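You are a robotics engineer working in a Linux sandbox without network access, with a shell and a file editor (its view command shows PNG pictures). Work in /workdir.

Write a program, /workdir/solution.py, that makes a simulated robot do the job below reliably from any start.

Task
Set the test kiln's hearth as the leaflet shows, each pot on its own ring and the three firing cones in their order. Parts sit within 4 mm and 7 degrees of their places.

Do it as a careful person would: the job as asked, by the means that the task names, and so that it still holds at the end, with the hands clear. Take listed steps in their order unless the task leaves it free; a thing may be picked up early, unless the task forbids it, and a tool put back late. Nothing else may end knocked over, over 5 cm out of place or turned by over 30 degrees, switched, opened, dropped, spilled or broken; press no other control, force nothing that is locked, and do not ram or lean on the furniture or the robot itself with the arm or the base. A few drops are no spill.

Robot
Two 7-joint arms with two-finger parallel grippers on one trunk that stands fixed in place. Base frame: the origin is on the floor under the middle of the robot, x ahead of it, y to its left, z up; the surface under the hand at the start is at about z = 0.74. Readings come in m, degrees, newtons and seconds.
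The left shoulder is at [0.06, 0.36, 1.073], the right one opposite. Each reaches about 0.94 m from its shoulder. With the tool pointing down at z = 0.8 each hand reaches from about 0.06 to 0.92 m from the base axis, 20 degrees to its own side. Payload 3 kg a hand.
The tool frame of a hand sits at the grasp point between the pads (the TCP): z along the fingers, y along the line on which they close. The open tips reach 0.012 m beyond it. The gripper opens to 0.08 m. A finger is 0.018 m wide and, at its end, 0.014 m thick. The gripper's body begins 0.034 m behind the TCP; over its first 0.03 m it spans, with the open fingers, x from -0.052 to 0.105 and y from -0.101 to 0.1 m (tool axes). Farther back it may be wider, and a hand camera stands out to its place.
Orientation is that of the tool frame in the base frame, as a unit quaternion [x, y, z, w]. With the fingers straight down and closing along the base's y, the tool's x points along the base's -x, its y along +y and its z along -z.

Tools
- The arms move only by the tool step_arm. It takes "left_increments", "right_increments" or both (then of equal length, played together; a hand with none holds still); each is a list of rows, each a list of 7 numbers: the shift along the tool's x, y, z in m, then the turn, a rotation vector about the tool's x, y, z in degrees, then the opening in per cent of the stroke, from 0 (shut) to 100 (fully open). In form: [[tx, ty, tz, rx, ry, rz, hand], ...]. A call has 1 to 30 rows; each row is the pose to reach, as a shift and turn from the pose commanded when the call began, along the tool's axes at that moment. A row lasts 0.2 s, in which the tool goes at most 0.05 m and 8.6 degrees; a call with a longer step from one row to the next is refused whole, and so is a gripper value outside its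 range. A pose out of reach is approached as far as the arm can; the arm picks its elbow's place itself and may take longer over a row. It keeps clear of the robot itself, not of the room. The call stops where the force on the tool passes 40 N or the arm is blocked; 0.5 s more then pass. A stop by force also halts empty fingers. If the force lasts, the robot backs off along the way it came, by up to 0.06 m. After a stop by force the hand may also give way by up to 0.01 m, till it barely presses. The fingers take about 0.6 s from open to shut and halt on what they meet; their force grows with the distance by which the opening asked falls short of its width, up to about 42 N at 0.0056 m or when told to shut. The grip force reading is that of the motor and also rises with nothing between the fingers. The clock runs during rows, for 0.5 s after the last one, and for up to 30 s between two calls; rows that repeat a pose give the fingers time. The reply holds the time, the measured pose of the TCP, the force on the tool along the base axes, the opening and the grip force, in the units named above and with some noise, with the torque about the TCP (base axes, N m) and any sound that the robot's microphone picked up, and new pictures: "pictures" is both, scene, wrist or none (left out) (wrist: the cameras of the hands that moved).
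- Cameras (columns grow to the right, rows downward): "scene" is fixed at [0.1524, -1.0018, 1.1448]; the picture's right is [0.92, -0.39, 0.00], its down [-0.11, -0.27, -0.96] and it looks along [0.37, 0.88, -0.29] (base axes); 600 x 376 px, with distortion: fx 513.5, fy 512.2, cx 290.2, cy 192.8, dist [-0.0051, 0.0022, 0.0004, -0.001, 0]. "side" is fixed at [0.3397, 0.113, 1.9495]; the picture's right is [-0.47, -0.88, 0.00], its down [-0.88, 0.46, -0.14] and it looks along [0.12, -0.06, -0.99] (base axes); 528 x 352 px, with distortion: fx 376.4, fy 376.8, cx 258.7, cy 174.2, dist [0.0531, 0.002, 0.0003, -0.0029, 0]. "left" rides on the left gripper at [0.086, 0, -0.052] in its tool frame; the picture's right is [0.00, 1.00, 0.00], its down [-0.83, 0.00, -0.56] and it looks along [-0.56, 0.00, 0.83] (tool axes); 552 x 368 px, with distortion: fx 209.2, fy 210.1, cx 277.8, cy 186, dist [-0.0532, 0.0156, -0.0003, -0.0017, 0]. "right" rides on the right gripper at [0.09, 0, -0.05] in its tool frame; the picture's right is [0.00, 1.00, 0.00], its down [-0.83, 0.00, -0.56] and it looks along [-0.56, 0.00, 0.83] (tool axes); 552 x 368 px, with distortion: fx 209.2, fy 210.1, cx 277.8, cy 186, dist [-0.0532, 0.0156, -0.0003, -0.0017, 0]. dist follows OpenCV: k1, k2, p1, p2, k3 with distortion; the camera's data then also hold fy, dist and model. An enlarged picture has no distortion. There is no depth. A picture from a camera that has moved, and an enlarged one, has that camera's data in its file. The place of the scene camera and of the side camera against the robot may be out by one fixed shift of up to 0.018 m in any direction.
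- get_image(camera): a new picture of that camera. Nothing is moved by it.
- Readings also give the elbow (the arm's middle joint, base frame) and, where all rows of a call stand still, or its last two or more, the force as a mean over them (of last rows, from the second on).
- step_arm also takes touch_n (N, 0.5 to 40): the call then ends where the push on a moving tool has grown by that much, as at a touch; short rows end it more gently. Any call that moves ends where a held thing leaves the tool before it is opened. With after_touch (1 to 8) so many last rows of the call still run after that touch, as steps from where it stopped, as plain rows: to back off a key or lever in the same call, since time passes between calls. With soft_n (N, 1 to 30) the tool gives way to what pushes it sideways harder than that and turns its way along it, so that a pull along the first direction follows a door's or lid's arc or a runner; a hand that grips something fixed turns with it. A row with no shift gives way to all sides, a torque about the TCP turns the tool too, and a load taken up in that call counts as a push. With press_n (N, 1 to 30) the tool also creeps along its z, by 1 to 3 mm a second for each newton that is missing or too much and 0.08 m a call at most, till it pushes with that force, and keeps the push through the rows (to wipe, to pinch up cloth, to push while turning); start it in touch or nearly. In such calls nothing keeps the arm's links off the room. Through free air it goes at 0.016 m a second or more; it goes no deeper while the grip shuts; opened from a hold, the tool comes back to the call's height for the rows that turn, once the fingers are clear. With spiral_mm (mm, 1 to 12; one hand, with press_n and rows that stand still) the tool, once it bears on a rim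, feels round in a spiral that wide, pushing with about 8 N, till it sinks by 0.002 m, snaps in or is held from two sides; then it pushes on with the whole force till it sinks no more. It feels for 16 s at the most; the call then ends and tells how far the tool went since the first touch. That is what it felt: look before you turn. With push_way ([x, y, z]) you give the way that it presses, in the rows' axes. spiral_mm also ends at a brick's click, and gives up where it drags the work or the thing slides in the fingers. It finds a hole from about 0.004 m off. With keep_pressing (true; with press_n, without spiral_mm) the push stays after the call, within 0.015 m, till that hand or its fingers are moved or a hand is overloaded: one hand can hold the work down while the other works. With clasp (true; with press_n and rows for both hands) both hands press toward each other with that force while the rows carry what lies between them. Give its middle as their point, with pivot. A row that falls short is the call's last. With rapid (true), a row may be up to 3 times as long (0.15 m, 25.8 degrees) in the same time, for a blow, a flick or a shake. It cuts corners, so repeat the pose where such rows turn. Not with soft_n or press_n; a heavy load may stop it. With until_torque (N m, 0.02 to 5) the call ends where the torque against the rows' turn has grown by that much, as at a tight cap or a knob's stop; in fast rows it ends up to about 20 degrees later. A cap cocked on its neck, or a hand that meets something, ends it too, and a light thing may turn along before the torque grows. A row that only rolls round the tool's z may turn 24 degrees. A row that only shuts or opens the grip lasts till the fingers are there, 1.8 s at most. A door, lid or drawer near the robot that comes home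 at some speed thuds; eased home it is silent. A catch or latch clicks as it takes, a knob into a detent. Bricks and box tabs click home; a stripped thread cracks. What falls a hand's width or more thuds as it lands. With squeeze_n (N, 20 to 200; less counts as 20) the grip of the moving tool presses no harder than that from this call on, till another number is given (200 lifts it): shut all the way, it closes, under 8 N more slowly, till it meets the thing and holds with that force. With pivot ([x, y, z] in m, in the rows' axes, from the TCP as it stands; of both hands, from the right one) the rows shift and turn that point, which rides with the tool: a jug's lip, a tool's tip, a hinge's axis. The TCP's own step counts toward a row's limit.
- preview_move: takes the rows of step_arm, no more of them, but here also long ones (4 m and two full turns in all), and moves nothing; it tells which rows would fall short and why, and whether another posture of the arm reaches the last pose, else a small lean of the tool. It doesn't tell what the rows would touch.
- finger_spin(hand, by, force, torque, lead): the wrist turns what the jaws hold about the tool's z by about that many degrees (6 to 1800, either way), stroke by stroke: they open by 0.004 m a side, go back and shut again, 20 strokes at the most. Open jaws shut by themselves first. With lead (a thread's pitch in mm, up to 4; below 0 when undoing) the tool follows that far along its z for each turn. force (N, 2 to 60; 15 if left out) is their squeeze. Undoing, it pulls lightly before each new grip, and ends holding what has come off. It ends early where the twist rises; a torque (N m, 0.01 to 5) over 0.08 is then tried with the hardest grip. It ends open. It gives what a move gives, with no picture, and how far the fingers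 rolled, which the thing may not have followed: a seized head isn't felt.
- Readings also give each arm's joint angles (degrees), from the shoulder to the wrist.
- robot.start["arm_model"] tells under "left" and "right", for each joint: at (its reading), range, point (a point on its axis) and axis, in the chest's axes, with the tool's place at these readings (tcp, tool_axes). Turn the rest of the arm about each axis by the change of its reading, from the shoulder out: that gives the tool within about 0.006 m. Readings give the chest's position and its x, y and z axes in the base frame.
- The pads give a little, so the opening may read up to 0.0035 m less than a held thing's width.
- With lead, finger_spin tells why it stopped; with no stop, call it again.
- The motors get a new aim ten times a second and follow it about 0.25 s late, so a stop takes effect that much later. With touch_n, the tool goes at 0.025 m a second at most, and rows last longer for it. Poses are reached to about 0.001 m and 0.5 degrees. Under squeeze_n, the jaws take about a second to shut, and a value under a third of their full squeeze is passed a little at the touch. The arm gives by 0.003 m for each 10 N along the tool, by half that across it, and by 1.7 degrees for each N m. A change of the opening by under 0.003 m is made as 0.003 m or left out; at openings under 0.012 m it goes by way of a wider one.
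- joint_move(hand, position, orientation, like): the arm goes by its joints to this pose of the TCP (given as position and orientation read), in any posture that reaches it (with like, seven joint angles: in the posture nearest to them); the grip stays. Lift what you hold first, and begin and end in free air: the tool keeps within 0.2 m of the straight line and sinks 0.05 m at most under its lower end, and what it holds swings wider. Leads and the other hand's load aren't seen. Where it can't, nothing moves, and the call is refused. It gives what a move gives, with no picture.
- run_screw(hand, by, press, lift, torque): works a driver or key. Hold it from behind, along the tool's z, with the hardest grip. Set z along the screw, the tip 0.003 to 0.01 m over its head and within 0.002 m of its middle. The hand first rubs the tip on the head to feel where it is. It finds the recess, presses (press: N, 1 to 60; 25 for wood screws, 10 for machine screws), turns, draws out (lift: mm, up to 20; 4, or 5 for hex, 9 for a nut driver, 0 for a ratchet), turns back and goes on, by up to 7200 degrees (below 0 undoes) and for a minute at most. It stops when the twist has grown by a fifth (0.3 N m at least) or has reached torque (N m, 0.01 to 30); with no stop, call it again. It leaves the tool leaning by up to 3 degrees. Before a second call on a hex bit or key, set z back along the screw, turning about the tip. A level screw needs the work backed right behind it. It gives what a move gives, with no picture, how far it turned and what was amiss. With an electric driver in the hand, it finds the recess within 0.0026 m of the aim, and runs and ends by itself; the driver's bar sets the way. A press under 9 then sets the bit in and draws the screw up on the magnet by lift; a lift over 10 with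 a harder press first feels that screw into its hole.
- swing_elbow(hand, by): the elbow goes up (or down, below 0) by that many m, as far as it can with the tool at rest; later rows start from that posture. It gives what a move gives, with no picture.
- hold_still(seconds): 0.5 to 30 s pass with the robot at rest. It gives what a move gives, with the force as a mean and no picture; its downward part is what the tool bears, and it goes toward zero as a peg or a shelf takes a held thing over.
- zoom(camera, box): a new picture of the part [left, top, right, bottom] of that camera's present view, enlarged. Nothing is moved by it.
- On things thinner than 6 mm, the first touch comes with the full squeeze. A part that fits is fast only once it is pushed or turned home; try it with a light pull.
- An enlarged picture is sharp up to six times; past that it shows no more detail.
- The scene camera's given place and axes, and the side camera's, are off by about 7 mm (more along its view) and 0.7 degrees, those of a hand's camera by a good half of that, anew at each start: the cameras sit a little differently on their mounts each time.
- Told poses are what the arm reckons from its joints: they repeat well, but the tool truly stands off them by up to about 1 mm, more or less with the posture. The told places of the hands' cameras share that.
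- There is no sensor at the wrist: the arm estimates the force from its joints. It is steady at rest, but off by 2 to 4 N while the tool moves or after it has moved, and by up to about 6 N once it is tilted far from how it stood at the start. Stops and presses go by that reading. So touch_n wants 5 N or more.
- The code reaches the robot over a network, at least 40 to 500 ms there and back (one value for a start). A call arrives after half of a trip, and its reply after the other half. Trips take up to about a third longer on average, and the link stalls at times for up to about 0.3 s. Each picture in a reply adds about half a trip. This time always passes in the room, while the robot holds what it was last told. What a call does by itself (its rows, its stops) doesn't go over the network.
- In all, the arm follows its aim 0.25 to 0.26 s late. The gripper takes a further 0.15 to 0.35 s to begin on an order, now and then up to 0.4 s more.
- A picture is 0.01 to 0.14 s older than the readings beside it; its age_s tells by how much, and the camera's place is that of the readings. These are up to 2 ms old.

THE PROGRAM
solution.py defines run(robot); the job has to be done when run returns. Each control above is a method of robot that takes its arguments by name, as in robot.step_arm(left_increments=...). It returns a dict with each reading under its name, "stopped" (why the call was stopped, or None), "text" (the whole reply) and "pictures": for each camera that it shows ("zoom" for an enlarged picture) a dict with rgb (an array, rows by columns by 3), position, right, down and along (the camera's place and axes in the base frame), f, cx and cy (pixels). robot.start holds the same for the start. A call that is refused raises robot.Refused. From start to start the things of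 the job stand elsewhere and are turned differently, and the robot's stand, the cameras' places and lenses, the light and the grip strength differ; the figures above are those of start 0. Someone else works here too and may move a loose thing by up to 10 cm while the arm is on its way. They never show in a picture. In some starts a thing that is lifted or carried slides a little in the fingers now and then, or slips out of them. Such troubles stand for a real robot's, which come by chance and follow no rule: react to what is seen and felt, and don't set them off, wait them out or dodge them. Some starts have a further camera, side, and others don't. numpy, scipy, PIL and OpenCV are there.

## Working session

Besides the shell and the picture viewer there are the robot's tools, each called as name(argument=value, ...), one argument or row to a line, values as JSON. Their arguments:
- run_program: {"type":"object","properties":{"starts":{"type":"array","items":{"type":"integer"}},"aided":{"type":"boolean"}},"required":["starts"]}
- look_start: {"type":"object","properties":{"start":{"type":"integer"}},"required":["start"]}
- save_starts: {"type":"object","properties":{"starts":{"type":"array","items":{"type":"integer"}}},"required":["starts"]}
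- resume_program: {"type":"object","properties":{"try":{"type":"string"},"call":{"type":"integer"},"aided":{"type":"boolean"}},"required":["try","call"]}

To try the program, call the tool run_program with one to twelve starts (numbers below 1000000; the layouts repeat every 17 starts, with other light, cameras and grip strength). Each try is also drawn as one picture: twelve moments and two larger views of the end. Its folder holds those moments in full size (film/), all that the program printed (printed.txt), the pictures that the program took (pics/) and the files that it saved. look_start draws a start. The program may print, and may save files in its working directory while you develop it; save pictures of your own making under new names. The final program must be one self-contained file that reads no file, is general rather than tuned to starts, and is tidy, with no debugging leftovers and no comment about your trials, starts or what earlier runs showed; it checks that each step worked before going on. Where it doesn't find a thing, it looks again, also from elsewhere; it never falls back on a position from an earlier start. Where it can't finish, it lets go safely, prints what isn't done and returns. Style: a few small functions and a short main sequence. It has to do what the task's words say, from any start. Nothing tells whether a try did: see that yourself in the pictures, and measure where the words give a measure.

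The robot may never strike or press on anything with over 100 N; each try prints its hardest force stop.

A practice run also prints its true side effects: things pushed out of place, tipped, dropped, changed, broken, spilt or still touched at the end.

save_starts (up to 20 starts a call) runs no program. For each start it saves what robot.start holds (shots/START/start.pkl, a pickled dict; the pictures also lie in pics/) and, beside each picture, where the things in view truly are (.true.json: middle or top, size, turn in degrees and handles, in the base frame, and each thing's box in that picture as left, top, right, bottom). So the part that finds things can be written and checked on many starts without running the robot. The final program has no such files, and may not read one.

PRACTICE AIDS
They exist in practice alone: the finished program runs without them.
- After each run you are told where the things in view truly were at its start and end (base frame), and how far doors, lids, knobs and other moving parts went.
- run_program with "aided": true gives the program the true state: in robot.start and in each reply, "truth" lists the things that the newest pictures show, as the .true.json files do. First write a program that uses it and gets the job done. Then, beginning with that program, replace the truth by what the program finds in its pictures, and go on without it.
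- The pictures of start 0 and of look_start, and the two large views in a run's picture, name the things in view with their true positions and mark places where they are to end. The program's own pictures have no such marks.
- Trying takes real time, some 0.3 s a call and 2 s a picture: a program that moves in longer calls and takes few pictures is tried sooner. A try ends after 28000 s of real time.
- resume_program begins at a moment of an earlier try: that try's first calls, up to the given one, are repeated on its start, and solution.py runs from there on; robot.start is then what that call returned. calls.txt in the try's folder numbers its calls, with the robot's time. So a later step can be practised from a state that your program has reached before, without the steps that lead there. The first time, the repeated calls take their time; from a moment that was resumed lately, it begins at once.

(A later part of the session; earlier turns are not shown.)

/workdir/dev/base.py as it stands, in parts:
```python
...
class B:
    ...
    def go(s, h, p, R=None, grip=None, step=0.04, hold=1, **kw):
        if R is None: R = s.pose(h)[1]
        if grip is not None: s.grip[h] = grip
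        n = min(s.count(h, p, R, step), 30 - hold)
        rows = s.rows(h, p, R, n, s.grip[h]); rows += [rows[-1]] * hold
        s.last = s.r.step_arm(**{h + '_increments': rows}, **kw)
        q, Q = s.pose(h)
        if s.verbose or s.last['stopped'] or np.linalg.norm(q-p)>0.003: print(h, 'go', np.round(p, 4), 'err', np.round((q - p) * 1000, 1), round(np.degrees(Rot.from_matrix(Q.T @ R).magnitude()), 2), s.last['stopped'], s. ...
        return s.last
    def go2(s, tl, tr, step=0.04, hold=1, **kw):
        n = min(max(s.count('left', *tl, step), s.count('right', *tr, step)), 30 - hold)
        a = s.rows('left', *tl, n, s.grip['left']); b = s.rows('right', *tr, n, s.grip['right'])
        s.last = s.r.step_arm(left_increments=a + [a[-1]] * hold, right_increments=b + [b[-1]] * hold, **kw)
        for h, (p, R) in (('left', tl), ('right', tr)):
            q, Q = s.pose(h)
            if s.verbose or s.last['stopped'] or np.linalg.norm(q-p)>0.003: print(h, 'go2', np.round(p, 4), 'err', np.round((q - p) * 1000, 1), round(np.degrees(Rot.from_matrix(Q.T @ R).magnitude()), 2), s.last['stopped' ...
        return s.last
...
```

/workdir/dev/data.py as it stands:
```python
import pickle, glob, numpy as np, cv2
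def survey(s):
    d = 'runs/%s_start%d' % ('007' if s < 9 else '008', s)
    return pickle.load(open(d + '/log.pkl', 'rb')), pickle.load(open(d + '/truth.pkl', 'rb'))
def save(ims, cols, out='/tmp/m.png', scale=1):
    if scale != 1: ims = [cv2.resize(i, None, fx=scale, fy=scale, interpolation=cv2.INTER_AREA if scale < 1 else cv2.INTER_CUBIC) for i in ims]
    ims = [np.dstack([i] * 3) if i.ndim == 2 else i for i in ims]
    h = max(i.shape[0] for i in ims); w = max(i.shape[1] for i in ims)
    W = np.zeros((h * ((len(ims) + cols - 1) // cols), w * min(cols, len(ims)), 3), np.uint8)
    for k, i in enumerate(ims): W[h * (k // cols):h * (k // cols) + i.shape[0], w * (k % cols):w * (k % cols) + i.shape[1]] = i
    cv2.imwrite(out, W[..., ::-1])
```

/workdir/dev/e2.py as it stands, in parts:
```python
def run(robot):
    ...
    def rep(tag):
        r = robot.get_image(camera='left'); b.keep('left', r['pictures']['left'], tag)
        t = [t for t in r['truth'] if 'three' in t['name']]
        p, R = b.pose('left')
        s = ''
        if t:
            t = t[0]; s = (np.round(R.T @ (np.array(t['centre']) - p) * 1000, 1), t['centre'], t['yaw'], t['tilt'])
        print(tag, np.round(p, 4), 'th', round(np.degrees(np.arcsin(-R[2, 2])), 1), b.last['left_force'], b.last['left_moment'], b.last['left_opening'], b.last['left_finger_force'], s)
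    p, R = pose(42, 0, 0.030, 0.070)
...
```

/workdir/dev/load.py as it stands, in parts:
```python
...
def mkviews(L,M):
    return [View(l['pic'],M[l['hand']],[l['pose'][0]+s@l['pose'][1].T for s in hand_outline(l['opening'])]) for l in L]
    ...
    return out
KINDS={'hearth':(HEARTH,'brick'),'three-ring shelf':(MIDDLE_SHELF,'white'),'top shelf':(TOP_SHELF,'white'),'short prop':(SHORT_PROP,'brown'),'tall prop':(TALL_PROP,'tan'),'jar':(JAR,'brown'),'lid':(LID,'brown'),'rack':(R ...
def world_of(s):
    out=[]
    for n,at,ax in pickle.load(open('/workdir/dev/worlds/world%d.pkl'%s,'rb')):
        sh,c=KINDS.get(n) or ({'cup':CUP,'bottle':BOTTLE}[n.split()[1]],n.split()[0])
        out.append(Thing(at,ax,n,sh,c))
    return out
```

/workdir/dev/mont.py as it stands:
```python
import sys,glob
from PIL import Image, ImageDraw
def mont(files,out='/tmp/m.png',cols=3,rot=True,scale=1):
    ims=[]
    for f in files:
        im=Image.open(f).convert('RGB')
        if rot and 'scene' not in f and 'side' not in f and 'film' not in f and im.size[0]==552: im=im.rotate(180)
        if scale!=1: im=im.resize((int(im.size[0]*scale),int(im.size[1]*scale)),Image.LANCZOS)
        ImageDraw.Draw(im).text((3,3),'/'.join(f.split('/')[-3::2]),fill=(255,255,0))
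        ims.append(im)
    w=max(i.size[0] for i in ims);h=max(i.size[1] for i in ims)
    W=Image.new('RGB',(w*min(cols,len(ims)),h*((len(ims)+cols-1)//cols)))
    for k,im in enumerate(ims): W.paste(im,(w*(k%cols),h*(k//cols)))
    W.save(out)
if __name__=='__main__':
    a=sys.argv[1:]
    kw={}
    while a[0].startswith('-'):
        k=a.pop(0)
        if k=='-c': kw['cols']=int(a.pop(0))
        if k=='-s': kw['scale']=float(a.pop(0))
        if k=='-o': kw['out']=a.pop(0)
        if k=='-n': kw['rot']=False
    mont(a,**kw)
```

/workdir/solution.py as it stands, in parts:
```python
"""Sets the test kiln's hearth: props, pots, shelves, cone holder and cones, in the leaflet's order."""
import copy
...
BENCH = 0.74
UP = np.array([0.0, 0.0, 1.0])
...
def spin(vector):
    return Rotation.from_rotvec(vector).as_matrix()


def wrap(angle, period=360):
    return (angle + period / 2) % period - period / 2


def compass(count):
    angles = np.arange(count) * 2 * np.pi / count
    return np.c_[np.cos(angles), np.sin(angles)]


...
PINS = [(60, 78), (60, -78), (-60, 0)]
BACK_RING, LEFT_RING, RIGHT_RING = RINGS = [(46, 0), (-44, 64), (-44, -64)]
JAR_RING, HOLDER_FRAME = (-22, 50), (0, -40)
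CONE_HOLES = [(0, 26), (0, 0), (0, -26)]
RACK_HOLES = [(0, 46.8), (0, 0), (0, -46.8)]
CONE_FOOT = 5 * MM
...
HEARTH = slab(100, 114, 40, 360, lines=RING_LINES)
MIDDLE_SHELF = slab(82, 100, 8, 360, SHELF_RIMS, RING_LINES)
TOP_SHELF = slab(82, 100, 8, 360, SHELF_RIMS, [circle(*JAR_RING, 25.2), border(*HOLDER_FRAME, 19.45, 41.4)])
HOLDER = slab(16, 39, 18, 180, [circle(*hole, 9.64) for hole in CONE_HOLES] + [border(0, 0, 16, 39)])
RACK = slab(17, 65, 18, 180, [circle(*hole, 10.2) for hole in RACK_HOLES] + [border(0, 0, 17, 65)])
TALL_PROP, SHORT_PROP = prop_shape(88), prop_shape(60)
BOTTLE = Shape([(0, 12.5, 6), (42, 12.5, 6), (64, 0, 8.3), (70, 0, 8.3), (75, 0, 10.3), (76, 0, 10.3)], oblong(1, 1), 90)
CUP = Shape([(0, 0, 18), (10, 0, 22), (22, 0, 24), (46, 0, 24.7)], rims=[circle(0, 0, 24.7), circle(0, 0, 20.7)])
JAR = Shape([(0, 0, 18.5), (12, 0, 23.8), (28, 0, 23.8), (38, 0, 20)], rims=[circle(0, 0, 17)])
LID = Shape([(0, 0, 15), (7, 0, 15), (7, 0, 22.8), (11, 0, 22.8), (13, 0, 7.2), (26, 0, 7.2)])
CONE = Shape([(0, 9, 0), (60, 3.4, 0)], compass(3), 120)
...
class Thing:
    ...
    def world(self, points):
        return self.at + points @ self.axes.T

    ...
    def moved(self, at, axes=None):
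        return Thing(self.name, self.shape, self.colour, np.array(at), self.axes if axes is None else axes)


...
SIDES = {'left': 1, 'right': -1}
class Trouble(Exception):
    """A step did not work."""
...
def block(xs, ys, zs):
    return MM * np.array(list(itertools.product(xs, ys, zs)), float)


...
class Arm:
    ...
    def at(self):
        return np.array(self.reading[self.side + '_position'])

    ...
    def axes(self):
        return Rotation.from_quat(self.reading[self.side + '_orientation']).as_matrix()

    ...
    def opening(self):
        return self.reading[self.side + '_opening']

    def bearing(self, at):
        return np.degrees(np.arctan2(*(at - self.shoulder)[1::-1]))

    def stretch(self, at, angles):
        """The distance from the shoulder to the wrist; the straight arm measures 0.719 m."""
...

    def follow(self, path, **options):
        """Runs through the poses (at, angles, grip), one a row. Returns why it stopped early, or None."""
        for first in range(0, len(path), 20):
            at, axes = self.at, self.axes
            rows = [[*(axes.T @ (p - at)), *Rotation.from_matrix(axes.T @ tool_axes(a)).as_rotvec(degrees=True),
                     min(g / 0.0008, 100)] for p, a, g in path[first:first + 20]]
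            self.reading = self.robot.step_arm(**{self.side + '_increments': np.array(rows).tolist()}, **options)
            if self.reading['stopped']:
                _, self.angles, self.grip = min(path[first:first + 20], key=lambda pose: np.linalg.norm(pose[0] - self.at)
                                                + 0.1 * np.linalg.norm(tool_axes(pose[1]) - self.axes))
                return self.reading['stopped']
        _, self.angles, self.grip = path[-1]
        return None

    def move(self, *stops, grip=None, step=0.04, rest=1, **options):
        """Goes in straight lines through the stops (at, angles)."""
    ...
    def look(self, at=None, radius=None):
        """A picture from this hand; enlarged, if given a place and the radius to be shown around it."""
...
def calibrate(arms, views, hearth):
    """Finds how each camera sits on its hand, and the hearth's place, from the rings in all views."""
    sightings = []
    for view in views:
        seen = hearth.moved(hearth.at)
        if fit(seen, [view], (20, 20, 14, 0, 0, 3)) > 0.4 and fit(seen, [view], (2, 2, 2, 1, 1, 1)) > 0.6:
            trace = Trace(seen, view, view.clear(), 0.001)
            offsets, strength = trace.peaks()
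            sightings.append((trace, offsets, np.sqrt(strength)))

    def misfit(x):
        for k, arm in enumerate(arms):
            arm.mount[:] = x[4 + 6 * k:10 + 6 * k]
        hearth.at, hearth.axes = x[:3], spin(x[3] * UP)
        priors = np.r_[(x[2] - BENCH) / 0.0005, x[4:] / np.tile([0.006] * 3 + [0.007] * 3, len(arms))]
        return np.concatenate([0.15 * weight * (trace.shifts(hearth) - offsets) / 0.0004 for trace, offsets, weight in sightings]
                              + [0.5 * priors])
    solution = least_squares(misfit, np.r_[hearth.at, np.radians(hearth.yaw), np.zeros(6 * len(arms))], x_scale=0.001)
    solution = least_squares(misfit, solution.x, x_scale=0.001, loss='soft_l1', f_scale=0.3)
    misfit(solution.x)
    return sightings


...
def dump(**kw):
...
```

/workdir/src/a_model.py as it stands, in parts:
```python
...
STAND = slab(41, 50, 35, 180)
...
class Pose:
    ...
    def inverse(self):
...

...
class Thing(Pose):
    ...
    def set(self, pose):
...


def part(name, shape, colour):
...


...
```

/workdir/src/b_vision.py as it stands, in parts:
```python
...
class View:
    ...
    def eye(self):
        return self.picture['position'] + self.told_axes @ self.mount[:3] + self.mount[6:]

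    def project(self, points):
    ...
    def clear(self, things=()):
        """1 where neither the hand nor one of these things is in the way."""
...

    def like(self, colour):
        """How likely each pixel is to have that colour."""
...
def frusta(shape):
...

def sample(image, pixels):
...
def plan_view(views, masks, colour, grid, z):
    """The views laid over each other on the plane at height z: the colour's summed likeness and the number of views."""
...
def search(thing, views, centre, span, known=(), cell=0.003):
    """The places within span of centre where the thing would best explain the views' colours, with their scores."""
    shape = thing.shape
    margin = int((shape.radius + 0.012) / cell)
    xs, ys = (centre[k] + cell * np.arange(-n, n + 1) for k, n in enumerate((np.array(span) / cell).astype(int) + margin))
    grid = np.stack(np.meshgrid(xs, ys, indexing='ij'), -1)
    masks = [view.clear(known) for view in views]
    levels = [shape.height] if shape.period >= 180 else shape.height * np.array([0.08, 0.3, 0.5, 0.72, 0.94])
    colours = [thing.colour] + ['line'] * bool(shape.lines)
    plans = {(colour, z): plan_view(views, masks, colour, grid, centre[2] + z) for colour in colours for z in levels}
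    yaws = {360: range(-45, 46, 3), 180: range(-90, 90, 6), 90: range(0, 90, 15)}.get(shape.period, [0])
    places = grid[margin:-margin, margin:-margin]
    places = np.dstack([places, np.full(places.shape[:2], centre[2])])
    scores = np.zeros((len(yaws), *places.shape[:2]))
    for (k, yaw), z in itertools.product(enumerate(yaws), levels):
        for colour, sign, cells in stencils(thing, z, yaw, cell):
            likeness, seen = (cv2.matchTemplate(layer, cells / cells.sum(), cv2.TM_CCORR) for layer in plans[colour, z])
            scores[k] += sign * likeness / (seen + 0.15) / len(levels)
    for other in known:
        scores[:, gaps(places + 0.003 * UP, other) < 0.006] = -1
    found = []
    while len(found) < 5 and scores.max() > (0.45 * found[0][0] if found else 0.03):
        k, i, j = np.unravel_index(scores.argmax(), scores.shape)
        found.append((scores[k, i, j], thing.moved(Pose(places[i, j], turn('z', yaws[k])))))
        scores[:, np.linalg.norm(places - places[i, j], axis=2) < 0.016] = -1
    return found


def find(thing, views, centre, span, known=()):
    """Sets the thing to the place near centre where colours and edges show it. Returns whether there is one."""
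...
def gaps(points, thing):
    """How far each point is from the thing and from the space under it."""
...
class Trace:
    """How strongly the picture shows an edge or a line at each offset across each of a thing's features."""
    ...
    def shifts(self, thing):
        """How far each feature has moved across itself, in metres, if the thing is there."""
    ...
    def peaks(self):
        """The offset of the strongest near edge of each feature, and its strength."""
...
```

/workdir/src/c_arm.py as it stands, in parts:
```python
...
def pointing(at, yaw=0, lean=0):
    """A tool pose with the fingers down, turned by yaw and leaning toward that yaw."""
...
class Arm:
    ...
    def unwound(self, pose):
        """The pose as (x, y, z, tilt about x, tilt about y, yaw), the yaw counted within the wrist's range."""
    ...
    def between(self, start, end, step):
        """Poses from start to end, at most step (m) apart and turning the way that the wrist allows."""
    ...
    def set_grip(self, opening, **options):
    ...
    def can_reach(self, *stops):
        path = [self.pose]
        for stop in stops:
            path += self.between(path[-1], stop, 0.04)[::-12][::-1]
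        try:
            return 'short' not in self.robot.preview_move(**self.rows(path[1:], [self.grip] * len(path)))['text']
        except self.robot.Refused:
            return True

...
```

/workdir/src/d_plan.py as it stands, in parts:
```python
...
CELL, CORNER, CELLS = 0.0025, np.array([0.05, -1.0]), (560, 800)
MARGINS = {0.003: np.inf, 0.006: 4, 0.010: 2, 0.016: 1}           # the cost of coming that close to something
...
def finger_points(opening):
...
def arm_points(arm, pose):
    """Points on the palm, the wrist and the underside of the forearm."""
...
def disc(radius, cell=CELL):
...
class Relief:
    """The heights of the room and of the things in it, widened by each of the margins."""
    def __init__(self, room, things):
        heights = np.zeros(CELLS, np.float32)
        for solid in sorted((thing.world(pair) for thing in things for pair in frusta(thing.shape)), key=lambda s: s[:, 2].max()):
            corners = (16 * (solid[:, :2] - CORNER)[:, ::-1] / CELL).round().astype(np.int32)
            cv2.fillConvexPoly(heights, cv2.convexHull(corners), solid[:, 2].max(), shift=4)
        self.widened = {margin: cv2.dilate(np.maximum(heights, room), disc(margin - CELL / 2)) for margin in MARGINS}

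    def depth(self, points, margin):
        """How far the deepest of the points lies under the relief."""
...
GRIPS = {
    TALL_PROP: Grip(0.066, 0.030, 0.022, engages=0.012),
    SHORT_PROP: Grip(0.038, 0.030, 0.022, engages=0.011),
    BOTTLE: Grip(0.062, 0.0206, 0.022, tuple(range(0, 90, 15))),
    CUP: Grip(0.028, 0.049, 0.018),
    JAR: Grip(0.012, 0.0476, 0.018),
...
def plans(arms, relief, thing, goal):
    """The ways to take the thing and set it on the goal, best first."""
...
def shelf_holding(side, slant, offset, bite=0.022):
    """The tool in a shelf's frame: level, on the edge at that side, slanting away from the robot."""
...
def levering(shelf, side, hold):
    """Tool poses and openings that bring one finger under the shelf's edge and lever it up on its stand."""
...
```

```bash
cd /workdir; cat >> src/d_plan.py <<'EOF'
@dataclass
class ShelfPlan:
    cost: float
    arm: Arm
    hold: Pose             # the tool in the shelf's frame
    lane: np.ndarray       # points that the hand and the shelf sweep over


def shelf_plans(arm, relief, shelf, goal):
    """The ways to take the shelf by its outer edge and lay it on the goal, best first."""
    found = []
    for slant, offset in itertools.product((0, 10, 18, 26, 34), (-0.008, 0.004, 0.016)):
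        hold = shelf_holding(arm.sign, slant, offset)
        path = levering(shelf, arm.sign, hold) + [(goal @ hold + -back * (goal @ hold).axes[:, 2], 0.016) for back in (0, 0.035)]
        costs = [relief.cost(arm, pose, opening, floor=False) for pose, opening in path]
        cost = max(costs[:-2]) + max(costs[-2:]) + 0.1 * slant + 50 * abs(offset - 0.004)
        if cost < np.inf:
            swept = [np.r_[arm_points(arm, pose), pose.world(finger_points(opening))] for pose, opening in path]
            plate = shelf.world(block(range(-87, 88, 6), range(-110, 111, 10), [-25]))
            found.append(ShelfPlan(cost, arm, hold, np.concatenate(swept + [plate])))
    return sorted(found, key=lambda plan: plan.cost)


EOF
python3 - <<'EOF'
p='/workdir/src/d_plan.py'; s=open(p).read()
s=s.replace(", floor=False","")
s=s.replace("self.widened = {margin: cv2.dilate(np.maximum(heights, room), disc(margin - CELL / 2)) for margin in MARGINS}","self.widened = {margin: cv2.dilate(np.maximum(heights, room), disc(margin - CELL / 2)) for margin in MARGINS}")
s=s.replace("heights = np.zeros(CELLS, np.float32)","heights = np.zeros(CELLS, np.float32)")
open(p,'w').write(s)
p='/workdir/src/b_vision.py'; s=open(p).read()
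s=s.replace("180: range(-90, 90, 6), 90: range(0, 90, 15)}","180: range(-90, 90, 6), 120: range(0, 120, 30), 90: range(0, 90, 15)}")
open(p,'w').write(s)
EOF
cat > src/e_survey.py <<'EOF'
# ---------------------------------------------------------------- getting to know the bench

def within_reach(arm, pose):
    while arm.stretch(pose) > 0.68:
        pose = pose + 0.01 * (arm.shoulder - pose.at) * (1, 1, 0)
    return pose


def viewpoint(arm, target, distance, swing=0, lean=0):
    """A pose in reach from which the hand's camera faces the target."""
    pose = pointing(target, arm.bearing(target) + swing, lean)
    return within_reach(arm, pose + -pose.axes @ (arm.camera['position'] + distance * arm.camera['along']))


def parking(arm):
    return pointing((0.33, 0.42 * arm.sign, 1.08))


def pictures_from(arm, poses, *zoom):
    views = []
    for pose in poses:
        if arm.move(pose):
            raise Trouble(f'the {arm.side} arm was stopped while looking round')
        views.append(arm.look(*zoom))
    return views


def first_look(arms, hearth):
    """Each hand in turn pictures its side of the bench and then the hearth from all round."""
    wide, close = [], []
    for arm in arms:
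        arm.move(arm.pose + max(1.08 - arm.pose.at[2], 0) * UP, parking(arm))
    for arm in arms:
        wide += pictures_from(arm, [pointing((x, y * arm.sign, 1.08), 0, lean) for x, y, lean in (
            (0.50, 0.42, -10), (0.68, 0.40, -15), (0.52, 0.10, -10), (0.66, 0.10, -15))])
        guesses = search(hearth, wide[-4:], (0.68, 0, BENCH), (0.25, 0.25), cell=0.004)
        if not guesses:
            raise Trouble('the hearth was not found')
        hearth.set(guesses[0][1])
        middle = hearth.spot((0, 0))
        close += pictures_from(arm, [viewpoint(arm, middle, *how) for how in (
            (0.28, 90, 0), (0.26, 40, -20), (0.33, 0, 15), (0.26, -60, -10), (0.28, -130, 0))], middle, 0.11)
        arm.move(arm.pose + 0.08 * UP, parking(arm))
    calibrate(arms, wide + close, hearth)
    return wide


def calibrate(arms, views, hearth):
    """Finds how each camera sits on its hand, and the hearth's place, from the rings in all views."""
    sightings = []
    for view in views:
        seen = hearth.moved(hearth)
        if fit(seen, [view], (20, 20, 14, 0, 0, 3)) > 0.4 and fit(seen, [view], (2, 2, 2, 1, 1, 1)) > 0.6:
            trace = Trace(seen, view, view.clear(), 0.001)
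            offsets, strength = trace.peaks()
            sightings.append((trace, offsets, np.sqrt(strength)))
    if any(sum(trace.view.mount is arm.mount for trace, _, _ in sightings) < 4 for arm in arms):
        raise Trouble("the hearth's rings were not seen well enough to calibrate the cameras")

    def misfit(x):
        for k, arm in enumerate(arms):
            arm.mount[:] = x[4 + 9 * k:13 + 9 * k]
        hearth.set(Pose(x[:3], spin(x[3] * UP)))
        priors = np.r_[(x[2] - BENCH) / 0.0005, x[4:] / np.tile(np.repeat([0.006, 0.007, 0.0007], 3), len(arms))]
        return np.concatenate([weight * (trace.shifts(hearth) - offsets) / 0.0013 for trace, offsets, weight in sightings] + [priors])
    x = least_squares(misfit, np.r_[hearth.at, np.radians(hearth.yaw), np.zeros(9 * len(arms))], x_scale=0.001).x
    misfit(least_squares(misfit, x, x_scale=0.001, loss='soft_l1', f_scale=0.6).x)


def room_heights(views, things):
    """Tall wherever the bench's top is not seen (kiln, leaflet, wall), level in front of it; and its front edge."""
    grid = CORNER + CELL * np.dstack(np.indices(CELLS))
    free = plan_view(views, [view.clear() for view in views], 'bench', grid, BENCH)[0] > 0.6
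    free = cv2.morphologyEx(free.astype(np.uint8), cv2.MORPH_OPEN, disc(0.005))
    front = np.argmax(free.sum(1) * CELL > 0.6)
    covered = Relief(0, things).widened[max(MARGINS)] > 0
    tall = cv2.morphologyEx(((free == 0) & ~covered).astype(np.uint8), cv2.MORPH_OPEN, disc(0.03))
    tall[:front + 14] = tall[front + 14]
    return np.where(tall, BENCH + 0.34, BENCH).astype(np.float32), grid[front, 0, 0]


def cone_in(rack, colour, views):
    """The cone of that colour, in the rack's hole where most of that colour stands."""
    def seen(hole):
        points = np.array([[rack.spot(hole, z) for z in (0.025, 0.035, 0.045)]])
        return sum(sample(view.like(colour), view.project(points)).sum() for view in views)
    return Thing(rack.spot(max(RACK_HOLES, key=seen), CONE_FOOT), rack.axes, colour + ' cone', CONE, colour)


EOF
cat > src/f_work.py <<'EOF'
# ---------------------------------------------------------------- the work

class Lost(Trouble):
    """A part is not where it was thought to be."""


@dataclass
class Step:
    thing: Thing
    goal: Pose


class Bench:
    """The two arms and what is known of the things on the bench."""

    def __init__(self, robot):
        self.arms = [Arm(robot, side) for side in SIDES]
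        self.hearth = part('hearth', HEARTH, 'brick')
        self.things, self.steps = [self.hearth], []
        self.room, self.front = BENCH, 0

    def others(self, *left_out):
        return [thing for thing in self.things if thing not in left_out]

    def relief(self, *left_out):
        return Relief(self.room, self.others(*left_out))

    def named(self, name):
        return [thing for thing in self.things if thing.name == name]

    # -- looking

    def survey(self):
        views = first_look(self.arms, self.hearth)
        wanted = [part('three-ring shelf', MIDDLE_SHELF, 'white'), part('top shelf', TOP_SHELF, 'white')]
        wanted += [part(colour + ' cup', CUP, colour) for colour in ('yellow', 'red', 'white')]
        wanted += [part(colour + ' bottle', BOTTLE, colour) for colour in ('green', 'blue', 'black')]
        wanted += [part('short prop', SHORT_PROP, 'brown') for _ in PINS] + [part('jar', JAR, 'brown')]
        wanted += [part('tall prop', TALL_PROP, 'tan') for _ in PINS] + [part('lid', LID, 'brown')]
        wanted += [part('rack', RACK, 'tan'), part('cone holder', HOLDER, 'brick')]
        for thing in wanted:
            level = STAND.height * (thing.shape.period == 360)
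            if not find(thing, views, self.hearth.at + level * UP, (0.27, 0.68), self.things):
                raise Trouble(f'the {thing.name} was not found')
            self.things.append(thing)
        self.things += [Thing(shelf.at - STAND.height * UP, shelf.axes, 'stand', STAND) for shelf in wanted[:2]]
        self.things += [cone_in(*self.named('rack'), colour, views) for colour in ('pink', 'yellow', 'green')]
        self.room, self.front = room_heights(views, self.things)

    def sight(self, arm, thing, play, frame=None):
        """Measures the thing in an enlarged picture. Returns whether it was there."""
        view = arm.look(thing.middle, 0.6 * max(thing.shape.height, 2 * thing.shape.radius) + 0.012)
        seen = thing.moved(thing)
        if fit(seen, [view], play, self.others(thing), frame) < 0.45:
            return False
        thing.set(seen)
        return True

    def look_for(self, arm, thing):
        """Finds a thing anew, from several sides of where it was last."""
        views, level = [], BENCH + STAND.height * (thing.shape.period == 360)
        for swing, distance, span in ((0, 0.33, 0.15), (-70, 0.33, 0.15), (50, 0.4, 0.3)):
            self.travel(arm, viewpoint(arm, np.r_[thing.at[:2], level], distance, swing, -10), grip=WIDE_OPEN)
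            views.append(arm.look())
            if len(views) > 1 and find(thing, views, np.r_[thing.at[:2], level], (span, span), self.others(thing)):
                return
        raise Trouble(f'the {thing.name} was not found again')

    # -- moving

    def travel(self, arm, end, load=None, grip=None, alone=True):
        """Up, across and down, no higher than hand and load need to clear everything."""
        for other in self.arms:
            if alone and other is not arm and np.linalg.norm(other.pose.at - parking(other).at) > 0.02:
                self.travel(other, parking(other), alone=False)
        relief, start = self.relief(load), arm.pose
        carried = finger_points(max(arm.opening, grip or 0))
        if load:
            carried = np.r_[carried, start.inverse().world(surface(load))]
        level = max(pose.at[2] + relief.depth(np.r_[arm_points(arm, pose), pose.world(carried)], 0.010) + 0.015
                    for pose in [start] + arm.between(start, end, 0.012))
        level = min(level, 1.12)
        above = [pose + max(level - pose.at[2], 0) * UP for pose in (start, end)]
        if above[0].at[2] > start.at[2] + 0.002:
            self.go(arm, above[0], load=load, step=0.02)
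        self.go(arm, above[1], end, load=load, grip=grip, step=0.03 if load else 0.045)

    def go(self, arm, *stops, load=None, **options):
        """A move that has to go through; the load's place follows the hand."""
        held = load and arm.pose.inverse() @ load
        stopped = arm.move(*stops, **options)
        if load:
            load.set(arm.pose @ held)
            if arm.opening < 0.003 or 'left the tool' in (stopped or ''):
                raise Lost(f'the {load.name} slipped from the fingers')
        if stopped and 'touch_n' not in options:
            raise Trouble(f'the {arm.side} arm was stopped: {stopped}')
        return stopped

    # -- small parts

    def transfer(self, thing, goal):
        """Brings the thing to the goal and sees that it sits there."""
        for _ in range(6):
            plan = next((plan for plan in plans(self.arms, self.relief(thing), thing, goal)[:6] if plan.arm.can_reach(
                thing @ plan.pick + 0.06 * UP, thing @ plan.pick, goal @ plan.place + 0.04 * UP, goal @ plan.place)), None)
            if not plan:
                raise Trouble(f'no way was found to take the {thing.name} to its place')
            try:
                self.take(plan, thing)
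                self.put(plan, thing, goal)
                if seated(thing, goal):
                    return
            except Lost as loss:
                print(loss)
                self.look_for(plan.arm, thing)
        raise Trouble(f'the {thing.name} would not sit in its place')

    def take(self, plan, thing):
        arm, grip = plan.arm, GRIPS[thing.shape]
        rise = thing.shape.height - grip.tips + 0.02
        self.travel(arm, thing @ plan.pick + rise * UP, grip=min(grip.width + grip.spare, WIDE_OPEN))
        if not self.sight(arm, thing, (5, 5, 0, 0, 0, 10 * bool(thing.shape.period))):
            raise Lost(f'the {thing.name} is not where it was')
        tool = thing @ plan.pick
        self.go(arm, tool + (rise - 0.012) * UP, step=0.01)
        self.go(arm, tool, step=0.005, touch_n=8)
        if arm.pose.at[2] > tool.at[2] + 0.003:
            raise Lost(f'the fingers met something above the {thing.name}')
        arm.set_grip(0, squeeze_n=grip.force)
        if abs(arm.opening - grip.width) > 0.004:
            arm.set_grip(grip.width + grip.spare)
            raise Lost(f'the fingers missed the {thing.name}')
        across = arm.pose.axes[:, 1]
        thing.set(thing + (arm.pose.at - tool.at) @ across * across)

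    def put(self, plan, thing, goal):
        arm, grip = plan.arm, GRIPS[thing.shape]
        aim = goal @ plan.place @ plan.pick.inverse()

        def tool(height):
            return aim @ thing.inverse() @ arm.pose + height * UP
        self.travel(arm, tool(grip.engages + 0.014), load=thing)
        for shift in [(0, 0)] + list(0.002 * compass(6)):
            self.sight(arm, thing, (6, 2, 8, 2, 8, 5 * bool(thing.shape.period)), arm.pose)
            self.go(arm, tool(grip.engages + 0.004) + np.r_[shift, 0], load=thing, step=0.005)
            self.go(arm, tool(0.0008) + np.r_[shift, 0], load=thing, step=0.0012, touch_n=6)
            if thing.at[2] < goal.at[2] + 0.004 or not grip.engages:
                break
            self.go(arm, tool(grip.engages + 0.008), load=thing, step=0.005)
        arm.set_grip(grip.width + 0.012)
        thing.set(aim)
        self.go(arm, arm.pose + (thing.shape.height - grip.tips + 0.02) * UP, step=0.012)
        if not self.sight(arm, thing, (5, 5, 0, 0, 0, 10 * bool(thing.shape.period))):
            raise Lost(f'the {thing.name} is not where it was put')

    def set_aside(self, thing, goal, later, lanes):
        """Moves a thing to a free spot, out of the lanes, from which it can be taken when the bench is as in later."""
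        now, then = self.relief(thing), Relief(self.room, later)
        spots = [Pose(np.array([x, y, BENCH]), thing.axes) for x in np.arange(self.front + thing.shape.radius + 0.02, 1, 0.02)
                 for y in self.hearth.at[1] + np.arange(-0.6, 0.61, 0.02)]
        spots.sort(key=lambda spot: np.linalg.norm(spot.at - thing.at))
        around = np.c_[np.r_[compass(8) / 2, compass(24)] * (thing.shape.radius + 0.012), np.full(32, 0.001)]
        free = (spot for spot in spots if max(now.depth(spot.world(around), 0.016), then.depth(spot.world(around), 0.016)) < 0
                and gaps(lanes, thing.moved(spot)).min() > 0.025)
        best = (np.inf, None)
        for spot in itertools.islice(free, 0, 200, 5):
            ways = plans(self.arms, now, thing, spot), plans(self.arms, then, thing.moved(spot), goal)
            if all(ways):
                best = min(best, (ways[0][0].cost + ways[1][0].cost + 10 * np.linalg.norm(spot.at - thing.at), spot), key=lambda b: b[0])
        if best[1]:
            self.transfer(thing, best[1])

    def make_room(self):
        """Looks ahead through the steps and sets aside what a shelf would hit or the stack would shut in."""
        loose = [step.thing for step in self.steps if step.thing.shape in GRIPS and step.thing.shape is not CONE]
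        futures, lanes = [], []
        for k, step in enumerate(self.steps):
            done = [earlier.thing for earlier in self.steps[:k]]
            stack = [earlier.thing.moved(earlier.goal) for earlier in self.steps[:k]]
            futures.append(self.others(step.thing, *done) + stack)
            if step.thing.shape not in GRIPS:
                fixed = Relief(self.room, [thing for thing in futures[-1] if thing not in loose])
                lanes += [(k, plan.lane) for plan in shelf_plans(self.arm_for(step.thing), fixed, step.thing, step.goal)[:1]]
        for k, step in enumerate(self.steps):
            if step.thing in loose:
                ahead = np.concatenate([lane for when, lane in lanes if when < k] + [np.zeros((1, 3))])
                ways = plans(self.arms, Relief(self.room, futures[k]), step.thing, step.goal)
                if gaps(ahead, step.thing).min() < 0.012 or not ways or ways[0].cost > 9:
                    self.set_aside(step.thing, step.goal, futures[k], ahead)

    # -- shelves

    def arm_for(self, shelf):
        return self.arms[int(shelf.at[1] < self.hearth.at[1])]

    def lay_shelf(self, shelf, goal):
        for _ in range(3):
            arm = self.arm_for(shelf)
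            try:
                self.travel(arm, viewpoint(arm, shelf.middle, 0.27, 0, -10), grip=WIDE_OPEN)
                if not self.sight(arm, shelf, (6, 6, 0, 0, 0, 4)):
                    raise Lost(f'the {shelf.name} is not where it was')
                ways = shelf_plans(arm, self.relief(shelf), shelf, goal)
                if not ways:
                    raise Trouble(f'no way was found to take the {shelf.name}')
                self.take_shelf(ways[0], shelf)
                self.put_shelf(ways[0], shelf, goal)
                return
            except Lost as loss:
                print(loss)
                self.look_for(arm, shelf)
        raise Trouble(f'the {shelf.name} could not be laid')

    def take_shelf(self, plan, shelf):
        arm = plan.arm
        path = levering(shelf, arm.sign, plan.hold)
        self.travel(arm, path[0][0] + 0.06 * UP, grip=path[0][1])
        self.go(arm, path[0][0], step=0.02)
        for pose, opening in path[1:]:
            self.go(arm, pose, grip=opening, step=0.005)
        self.go(arm, arm.pose + -0.004 * UP, grip=0, squeeze_n=200)
        arm.set_grip(0)
        if abs(arm.opening - shelf.shape.height) > 0.003:
            raise Lost(f'the fingers missed the {shelf.name}')
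        outward = arm.sign * shelf.axes[:, 1]
        shelf.set(arm.pose @ plan.hold.inverse())
        self.go(arm, arm.pose + (0.035 * UP + 0.012 * outward), load=shelf, step=0.008)

    def put_shelf(self, plan, shelf, goal):
        arm, watcher = plan.arm, next(other for other in self.arms if other is not plan.arm)

        def tool(height):
            return goal @ shelf.inverse() @ arm.pose + height * UP
        self.travel(arm, tool(0.04), load=shelf)
        self.travel(watcher, viewpoint(watcher, shelf.middle, 0.27, 0, -10), grip=WIDE_OPEN, alone=False)
        for shift in [(0, 0)] + list(0.002 * compass(4)):
            for play in ((12, 12, 8, 3, 3, 6), (4, 4, 3, 1, 1, 2)):
                if not self.sight(watcher, shelf, play, Pose(shelf.at)):
                    raise Trouble(f'the {shelf.name} was not seen in the hand')
                self.go(arm, tool(0.025) + np.r_[shift, 0], load=shelf, step=0.005)
            self.go(arm, tool(0.001) + np.r_[shift, 0], load=shelf, step=0.0015, touch_n=7)
            if shelf.at[2] < goal.at[2] + 0.005:
                break
            self.go(arm, tool(0.028), load=shelf, step=0.005)
        arm.set_grip(0.016)
        self.go(arm, arm.pose + -0.035 * arm.pose.axes[:, 2], step=0.008)
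        shelf.set(goal)
        if not (self.sight(watcher, shelf, (5, 5, 5, 2, 2, 3)) and seated(shelf, goal)):
            raise Trouble(f'the {shelf.name} does not lie on its props')


def surface(thing):
    """Points all over the thing, for clearance."""
    points = np.concatenate(frusta(thing.shape))
    return thing.world(np.r_[points, [(x, y, 0) for x in np.linspace(points[:, 0].min(), points[:, 0].max(), 12)
                                      for y in np.linspace(points[:, 1].min(), points[:, 1].max(), 14)]])


def seated(thing, goal):
    period = thing.shape.period
    return np.linalg.norm(thing.at - goal.at) < 0.0028 and (not period or abs(wrap(thing.yaw - goal.yaw, period)) < 4.5)


def leaflet(bench):
    """The parts in the leaflet's order, each with its place."""
    def on(level, xy):
        return Pose(bench.hearth.spot(xy, level), bench.hearth.axes)

    def props(name, level):
        return [Step(prop, on(level, pin)) for prop, pin in zip(sorted(bench.named(name), key=lambda prop: prop.at[1]), RIGHT_FIRST)]

    def one(name, level, xy=(0, 0)):
        return [Step(*bench.named(name), on(level, xy))]
    first = HEARTH.height
    second = first + 0.088 + MIDDLE_SHELF.height
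    third = second + 0.060 + TOP_SHELF.height
    steps = props('tall prop', first)
    steps += one('black bottle', first, BACK_RING) + one('green bottle', first, LEFT_RING) + one('blue bottle', first, RIGHT_RING)
    steps += one('three-ring shelf', second - MIDDLE_SHELF.height) + props('short prop', second)
    steps += one('red cup', second, BACK_RING) + one('white cup', second, LEFT_RING) + one('yellow cup', second, RIGHT_RING)
    steps += one('top shelf', third - TOP_SHELF.height) + one('cone holder', third, HOLDER_FRAME)
    steps += one('jar', third, JAR_RING) + one('lid', third + JAR.height - 0.007, JAR_RING)
    for colour, hole in zip(('pink', 'yellow', 'green'), CONE_HOLES):
        steps += one(colour + ' cone', third + CONE_FOOT, np.add(HOLDER_FRAME, hole))
    return steps


RIGHT_FIRST = [PINS[1], PINS[0], PINS[2]]


EOF
cat > src/z_main.py <<'EOF'
def run(robot):
    bench = Bench(robot)
    try:
        bench.survey()
        bench.steps = leaflet(bench)
        bench.make_room()
        while bench.steps:
            step = bench.steps[0]
            (bench.transfer if step.thing.shape in GRIPS else bench.lay_shelf)(step.thing, step.goal)
            bench.steps.pop(0)
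    except Trouble as trouble:
        print('Not finished:', trouble)
    for arm in bench.arms:
        bench.travel(arm, parking(arm), alone=False)
EOF
cat > dev/rec.py <<'EOF'


# ---- dev instrumentation
import pickle, time, traceback, os
LOG = []; TRUTH = {}; OUT = open('trace.txt', 'w'); CALLS = [0]
def note(*a):
    print(CALLS[0], *a, file=OUT, flush=True)
def r1(x): return np.round(np.array(x) * 1000, 1).tolist()
class Spy:
    def __init__(s, r): s.r = r; s.start = r.start; s.Refused = r.Refused
    def __getattr__(s, n):
        def f(**kw):
            CALLS[0] += 1
            out = getattr(s.r, n)(**kw)
            if out.get('truth'): TRUTH['now'] = out['truth']
            if n == 'preview_move' and 'short' in out['text']: note('   preview:', out['text'][:200])
            if n == 'step_arm':
                h = 'left' if 'left_increments' in kw else 'right'
                if out['stopped']: note('   STOP', out['stopped'][:90], out[h + '_position'], out[h + '_force'], out[h + '_opening'])
                snd = {k: v for k, v in out.items() if 'sound' in k or 'hear' in k}
                if snd: note('   SOUND', snd)
                TRUTH['elbow'] = max(TRUTH.get('elbow', 0), out['left_elbow'][1])
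            return out
        return f
def true_of(thing):
    key = {'three-ring shelf': 'three', 'top shelf': 'top kiln', 'tall prop': 'tall', 'short prop': 'short', 'jar': 'brown', 'lid': 'salt jar lid'}.get(thing.name, thing.name.split()[0])
    c = [t for t in TRUTH.get('now', []) if t['name'].startswith(key) and thing.name.split()[-1] in t['name']]
    return min(c, key=lambda t: np.linalg.norm(t['centre'] - thing.middle)) if c else None
_look = Arm.look
def _logged(self, at=None, radius=None):
    v = _look(self, at, radius)
    LOG.append(dict(call=CALLS[0], hand=self.side, pose=(self.pose.at, self.pose.axes), opening=self.opening, pic=v.picture, truth=TRUTH.get('now')))
    return v
Arm.look = _logged
_fit = fit
def fit(thing, views, play, known=(), frame=None):
    before = thing.moved(thing); share = _fit(thing, views, play, known, frame)
    if len(views) == 1 and LOG and views[0].picture is LOG[-1]['pic'] and 'dist' not in views[0].picture and thing.name != 'hearth':
        LOG[-1].setdefault('fits', []).append(dict(name=thing.name, before=(before.at, before.axes), after=(thing.at, thing.axes), play=play, share=share, frame=frame and (frame.at, frame.axes), known=[(t.name, t.at, t.axes) for t in known]))
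        t = true_of(thing)
        note('  fit', thing.name, 'held' if play[2] else '', 'share %.2f' % share, 'moved', r1(thing.at - before.at), 'tilt %.1f' % np.degrees(np.arccos(min(1, thing.axes[2, 2]))), 'dyaw %.1f' % wrap(thing.yaw - before.yaw), 'z %.4f' % thing.at[2],
             ('err', r1(thing.middle - t['centre']), t['tilt'], round(wrap(thing.yaw - t['yaw'], 90)) if thing.shape.period else '') if t else '')
    return share
_move = Arm.move
def _moved(self, *stops, **kw):
    st = _move(self, *stops, **kw)
    e = self.pose.at - stops[-1].at; a = np.degrees(Rotation.from_matrix(self.pose.axes.T @ stops[-1].axes).magnitude())
    if not st and (np.linalg.norm(e) > 0.002 or a > 1.2): note('   OFF', self.side, r1(e), round(a, 1), 'at', np.round(stops[-1].at, 3), 'stretch %.3f' % self.stretch(stops[-1]), self.reading[self.side + '_joint angles'])
    return st
Arm.move = _moved
_grip = Arm.set_grip
def _gripped(self, opening, **kw):
    st = _grip(self, opening, **kw)
    if opening == 0: note('  shut', self.opening, self.reading[self.side + '_finger_force'], self.reading[self.side + '_force'])
    return st
Arm.set_grip = _gripped
def _wrap(name, text):
    f = getattr(Bench, name)
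    def g(self, *a, **k):
        note(name, text(self, *a))
        try: return f(self, *a, **k)
        except Trouble as e:
            note('  !!', type(e).__name__, e); raise
    setattr(Bench, name, g)
def _state(b):
    return dict(things=[(t.name, t.at, t.axes) for t in b.things], mounts={a.side: a.mount.copy() for a in b.arms}, steps=[(b.things.index(s.thing), s.goal.at, s.goal.axes) for s in b.steps], front=b.front)
STATES = {}
def _start(b, t, g, *a):
    STATES[CALLS[0]] = _state(b); return '%s %s -> %s' % (t.name, np.round(t.at, 3), r1(g.at - b.hearth.at))
_wrap('transfer', _start); _wrap('lay_shelf', _start)
_wrap('take', lambda b, p, t: '%s cost %.1f pick %s place %s' % (p.arm.side, p.cost, np.round(p.arm.unwound(t @ p.pick)[3:]), np.round(np.degrees(np.arctan2(-p.place.axes[1, 0], -p.place.axes[0, 0])))))
_wrap('take_shelf', lambda b, p, t: '%s cost %.1f hold %s %s' % (p.arm.side, p.cost, r1(p.hold.at), np.round(p.hold.axes[:, 2], 2)))
_wrap('look_for', lambda b, a, t: t.name); _wrap('set_aside', lambda b, t, *a: t.name)
_init = Bench.__init__
def _inited(self, robot):
    _init(self, robot); TRUTH['bench'] = self
Bench.__init__ = _inited
_run = run
def run(robot):
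    t0 = time.time()
    try: _run(Spy(robot))
    except Exception: print(traceback.format_exc()[-900:])
    b = TRUTH['bench']
    note('end', 'elbow y', TRUTH.get('elbow'), 'hearth', b.hearth.at, 'cpu', round(time.process_time()), 'real', round(time.time() - t0))
    pickle.dump(dict(log=LOG, mounts={a.side: a.mount for a in b.arms}, hearth=(b.hearth.at, b.hearth.axes), states=STATES, room=np.asarray(b.room) > 0.9), open('log.pkl', 'wb'))
EOF
cat > dev/mk.sh <<'EOF'
#!/bin/bash
cd /workdir; cat src/[a-z]_*.py dev/rec.py $@ > solution.py; python3 -m py_compile solution.py && wc -l solution.py
EOF
chmod +x dev/mk.sh; dev/mk.sh
cat > dev/t10.py <<'EOF'
from load import *
import time
S=pickle.load(open('dev/surveys.pkl','rb')); ims=[]
class R: pass
r=R(); r.start=pickle.load(open('shots/0/start.pkl','rb'))
for s in map(int,sys.argv[1:]):
    t0=time.time(); D=S[s]; V=mkviews(D['log'],D['mounts']); W=world_of(s); b=Bench(r); b.hearth=W[0]; b.things=W; W[-1].name='cone holder'
    b.things += [Thing(t.at - STAND.height * UP, t.axes, 'stand', STAND) for t in W[1:3]]
    b.things += [cone_in(*b.named('rack'), c, V) for c in ('pink', 'yellow', 'green')]
    b.room,b.front=room_heights(V,b.things); b.steps=leaflet(b); line='%d front %.3f '%(s,b.front-b.hearth.at[0])
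    im=(np.clip((b.relief().widened[0.003]-0.72)*800,0,255)).astype(np.uint8); im=np.dstack([im]*3)
    def tr(t,g):
        global line
        line+='[aside %s %s] '%(t.name,np.round((g.at-t.at)[:2],2)); a,c=[tuple(int(v) for v in ((p.at[:2]-CORNER)/CELL)[::-1]) for p in (t,g)]; cv2.arrowedLine(im,a,c,(255,0,0),2); t.set(g)
    b.transfer=tr; b.make_room()
    for st in b.steps:
        t=st.thing
        if t.shape in GRIPS:
            P=plans(b.arms,b.relief(t),t,st.goal)
            if not P or P[0].cost>6: line+='%s %s; '%(t.name,round(P[0].cost) if P else 'NONE')
        else:
            P=shelf_plans(b.arm_for(t),b.relief(t),t,st.goal)
            line+='%s %s; '%(t.name[:3],(round(P[0].cost),round(np.degrees(np.arcsin(P[0].hold.axes[0,2]))),round(P[0].hold.at[0]*1000)) if P else 'NONE')
        t.set(st.goal)
    print(line,round(time.time()-t0),flush=True); cv2.imwrite('/tmp/rel%02d.png'%s,im[::-1,::-1,::-1][60:-60,80:-80])
EOF
export OMP_NUM_THREADS=1 OPENBLAS_NUM_THREADS=1;  (python3 dev/t10.py 0 1 2 3 4 5 6 7 8 > /tmp/a.txt 2>&1 &  python3 dev/t10.py 9 10 11 12 13 14 15 16 > /tmp/b.txt 2>&1; wait); cat /tmp/a.txt /tmp/b.txt; python3 dev/mont.py -n -c 5 -s 0.55 /tmp/rel*.png
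```

```text
1211 solution.py
0 front -0.255 thr NONE; top NONE;  10
1 front -0.255 thr NONE; top NONE;  10
2 front -0.255 thr NONE; top NONE;  9
3 front -0.258 [aside black bottle [-0.23 -0.01]] black bottle 13; thr NONE; top NONE; yellow cone 8;  21
4 front -0.255 thr NONE; top NONE; yellow cone 7;  9
5 front -0.255 thr NONE; top NONE; yellow cone 6;  9
6 front -0.260 [aside black bottle [-0.11  0.32]] [aside red cup [-0.04 -0.01]] black bottle 10; thr NONE; red cup 8; top NONE; cone holder NONE; yellow cone 7;  34
7 front -0.258 thr NONE; red cup 7; top NONE;  8
8 front -0.258 thr NONE; top NONE; cone holder NONE;  10
9 front -0.255 thr NONE; top NONE;  9
10 front -0.255 thr NONE; top NONE;  10
11 front -0.258 blue bottle 7; thr NONE; top NONE; yellow cone 7; green cone 7;  8
12 front -0.255 [aside cone holder [-0.05  0.04]] thr NONE; top NONE;  11
13 front -0.255 thr NONE; top NONE; yellow cone 6;  8
14 front -0.255 thr NONE; top NONE;  8
15 front -0.255 thr NONE; top NONE; cone holder NONE;  11
16 front -0.255 thr NONE; top NONE; yellow cone 6;  9
```

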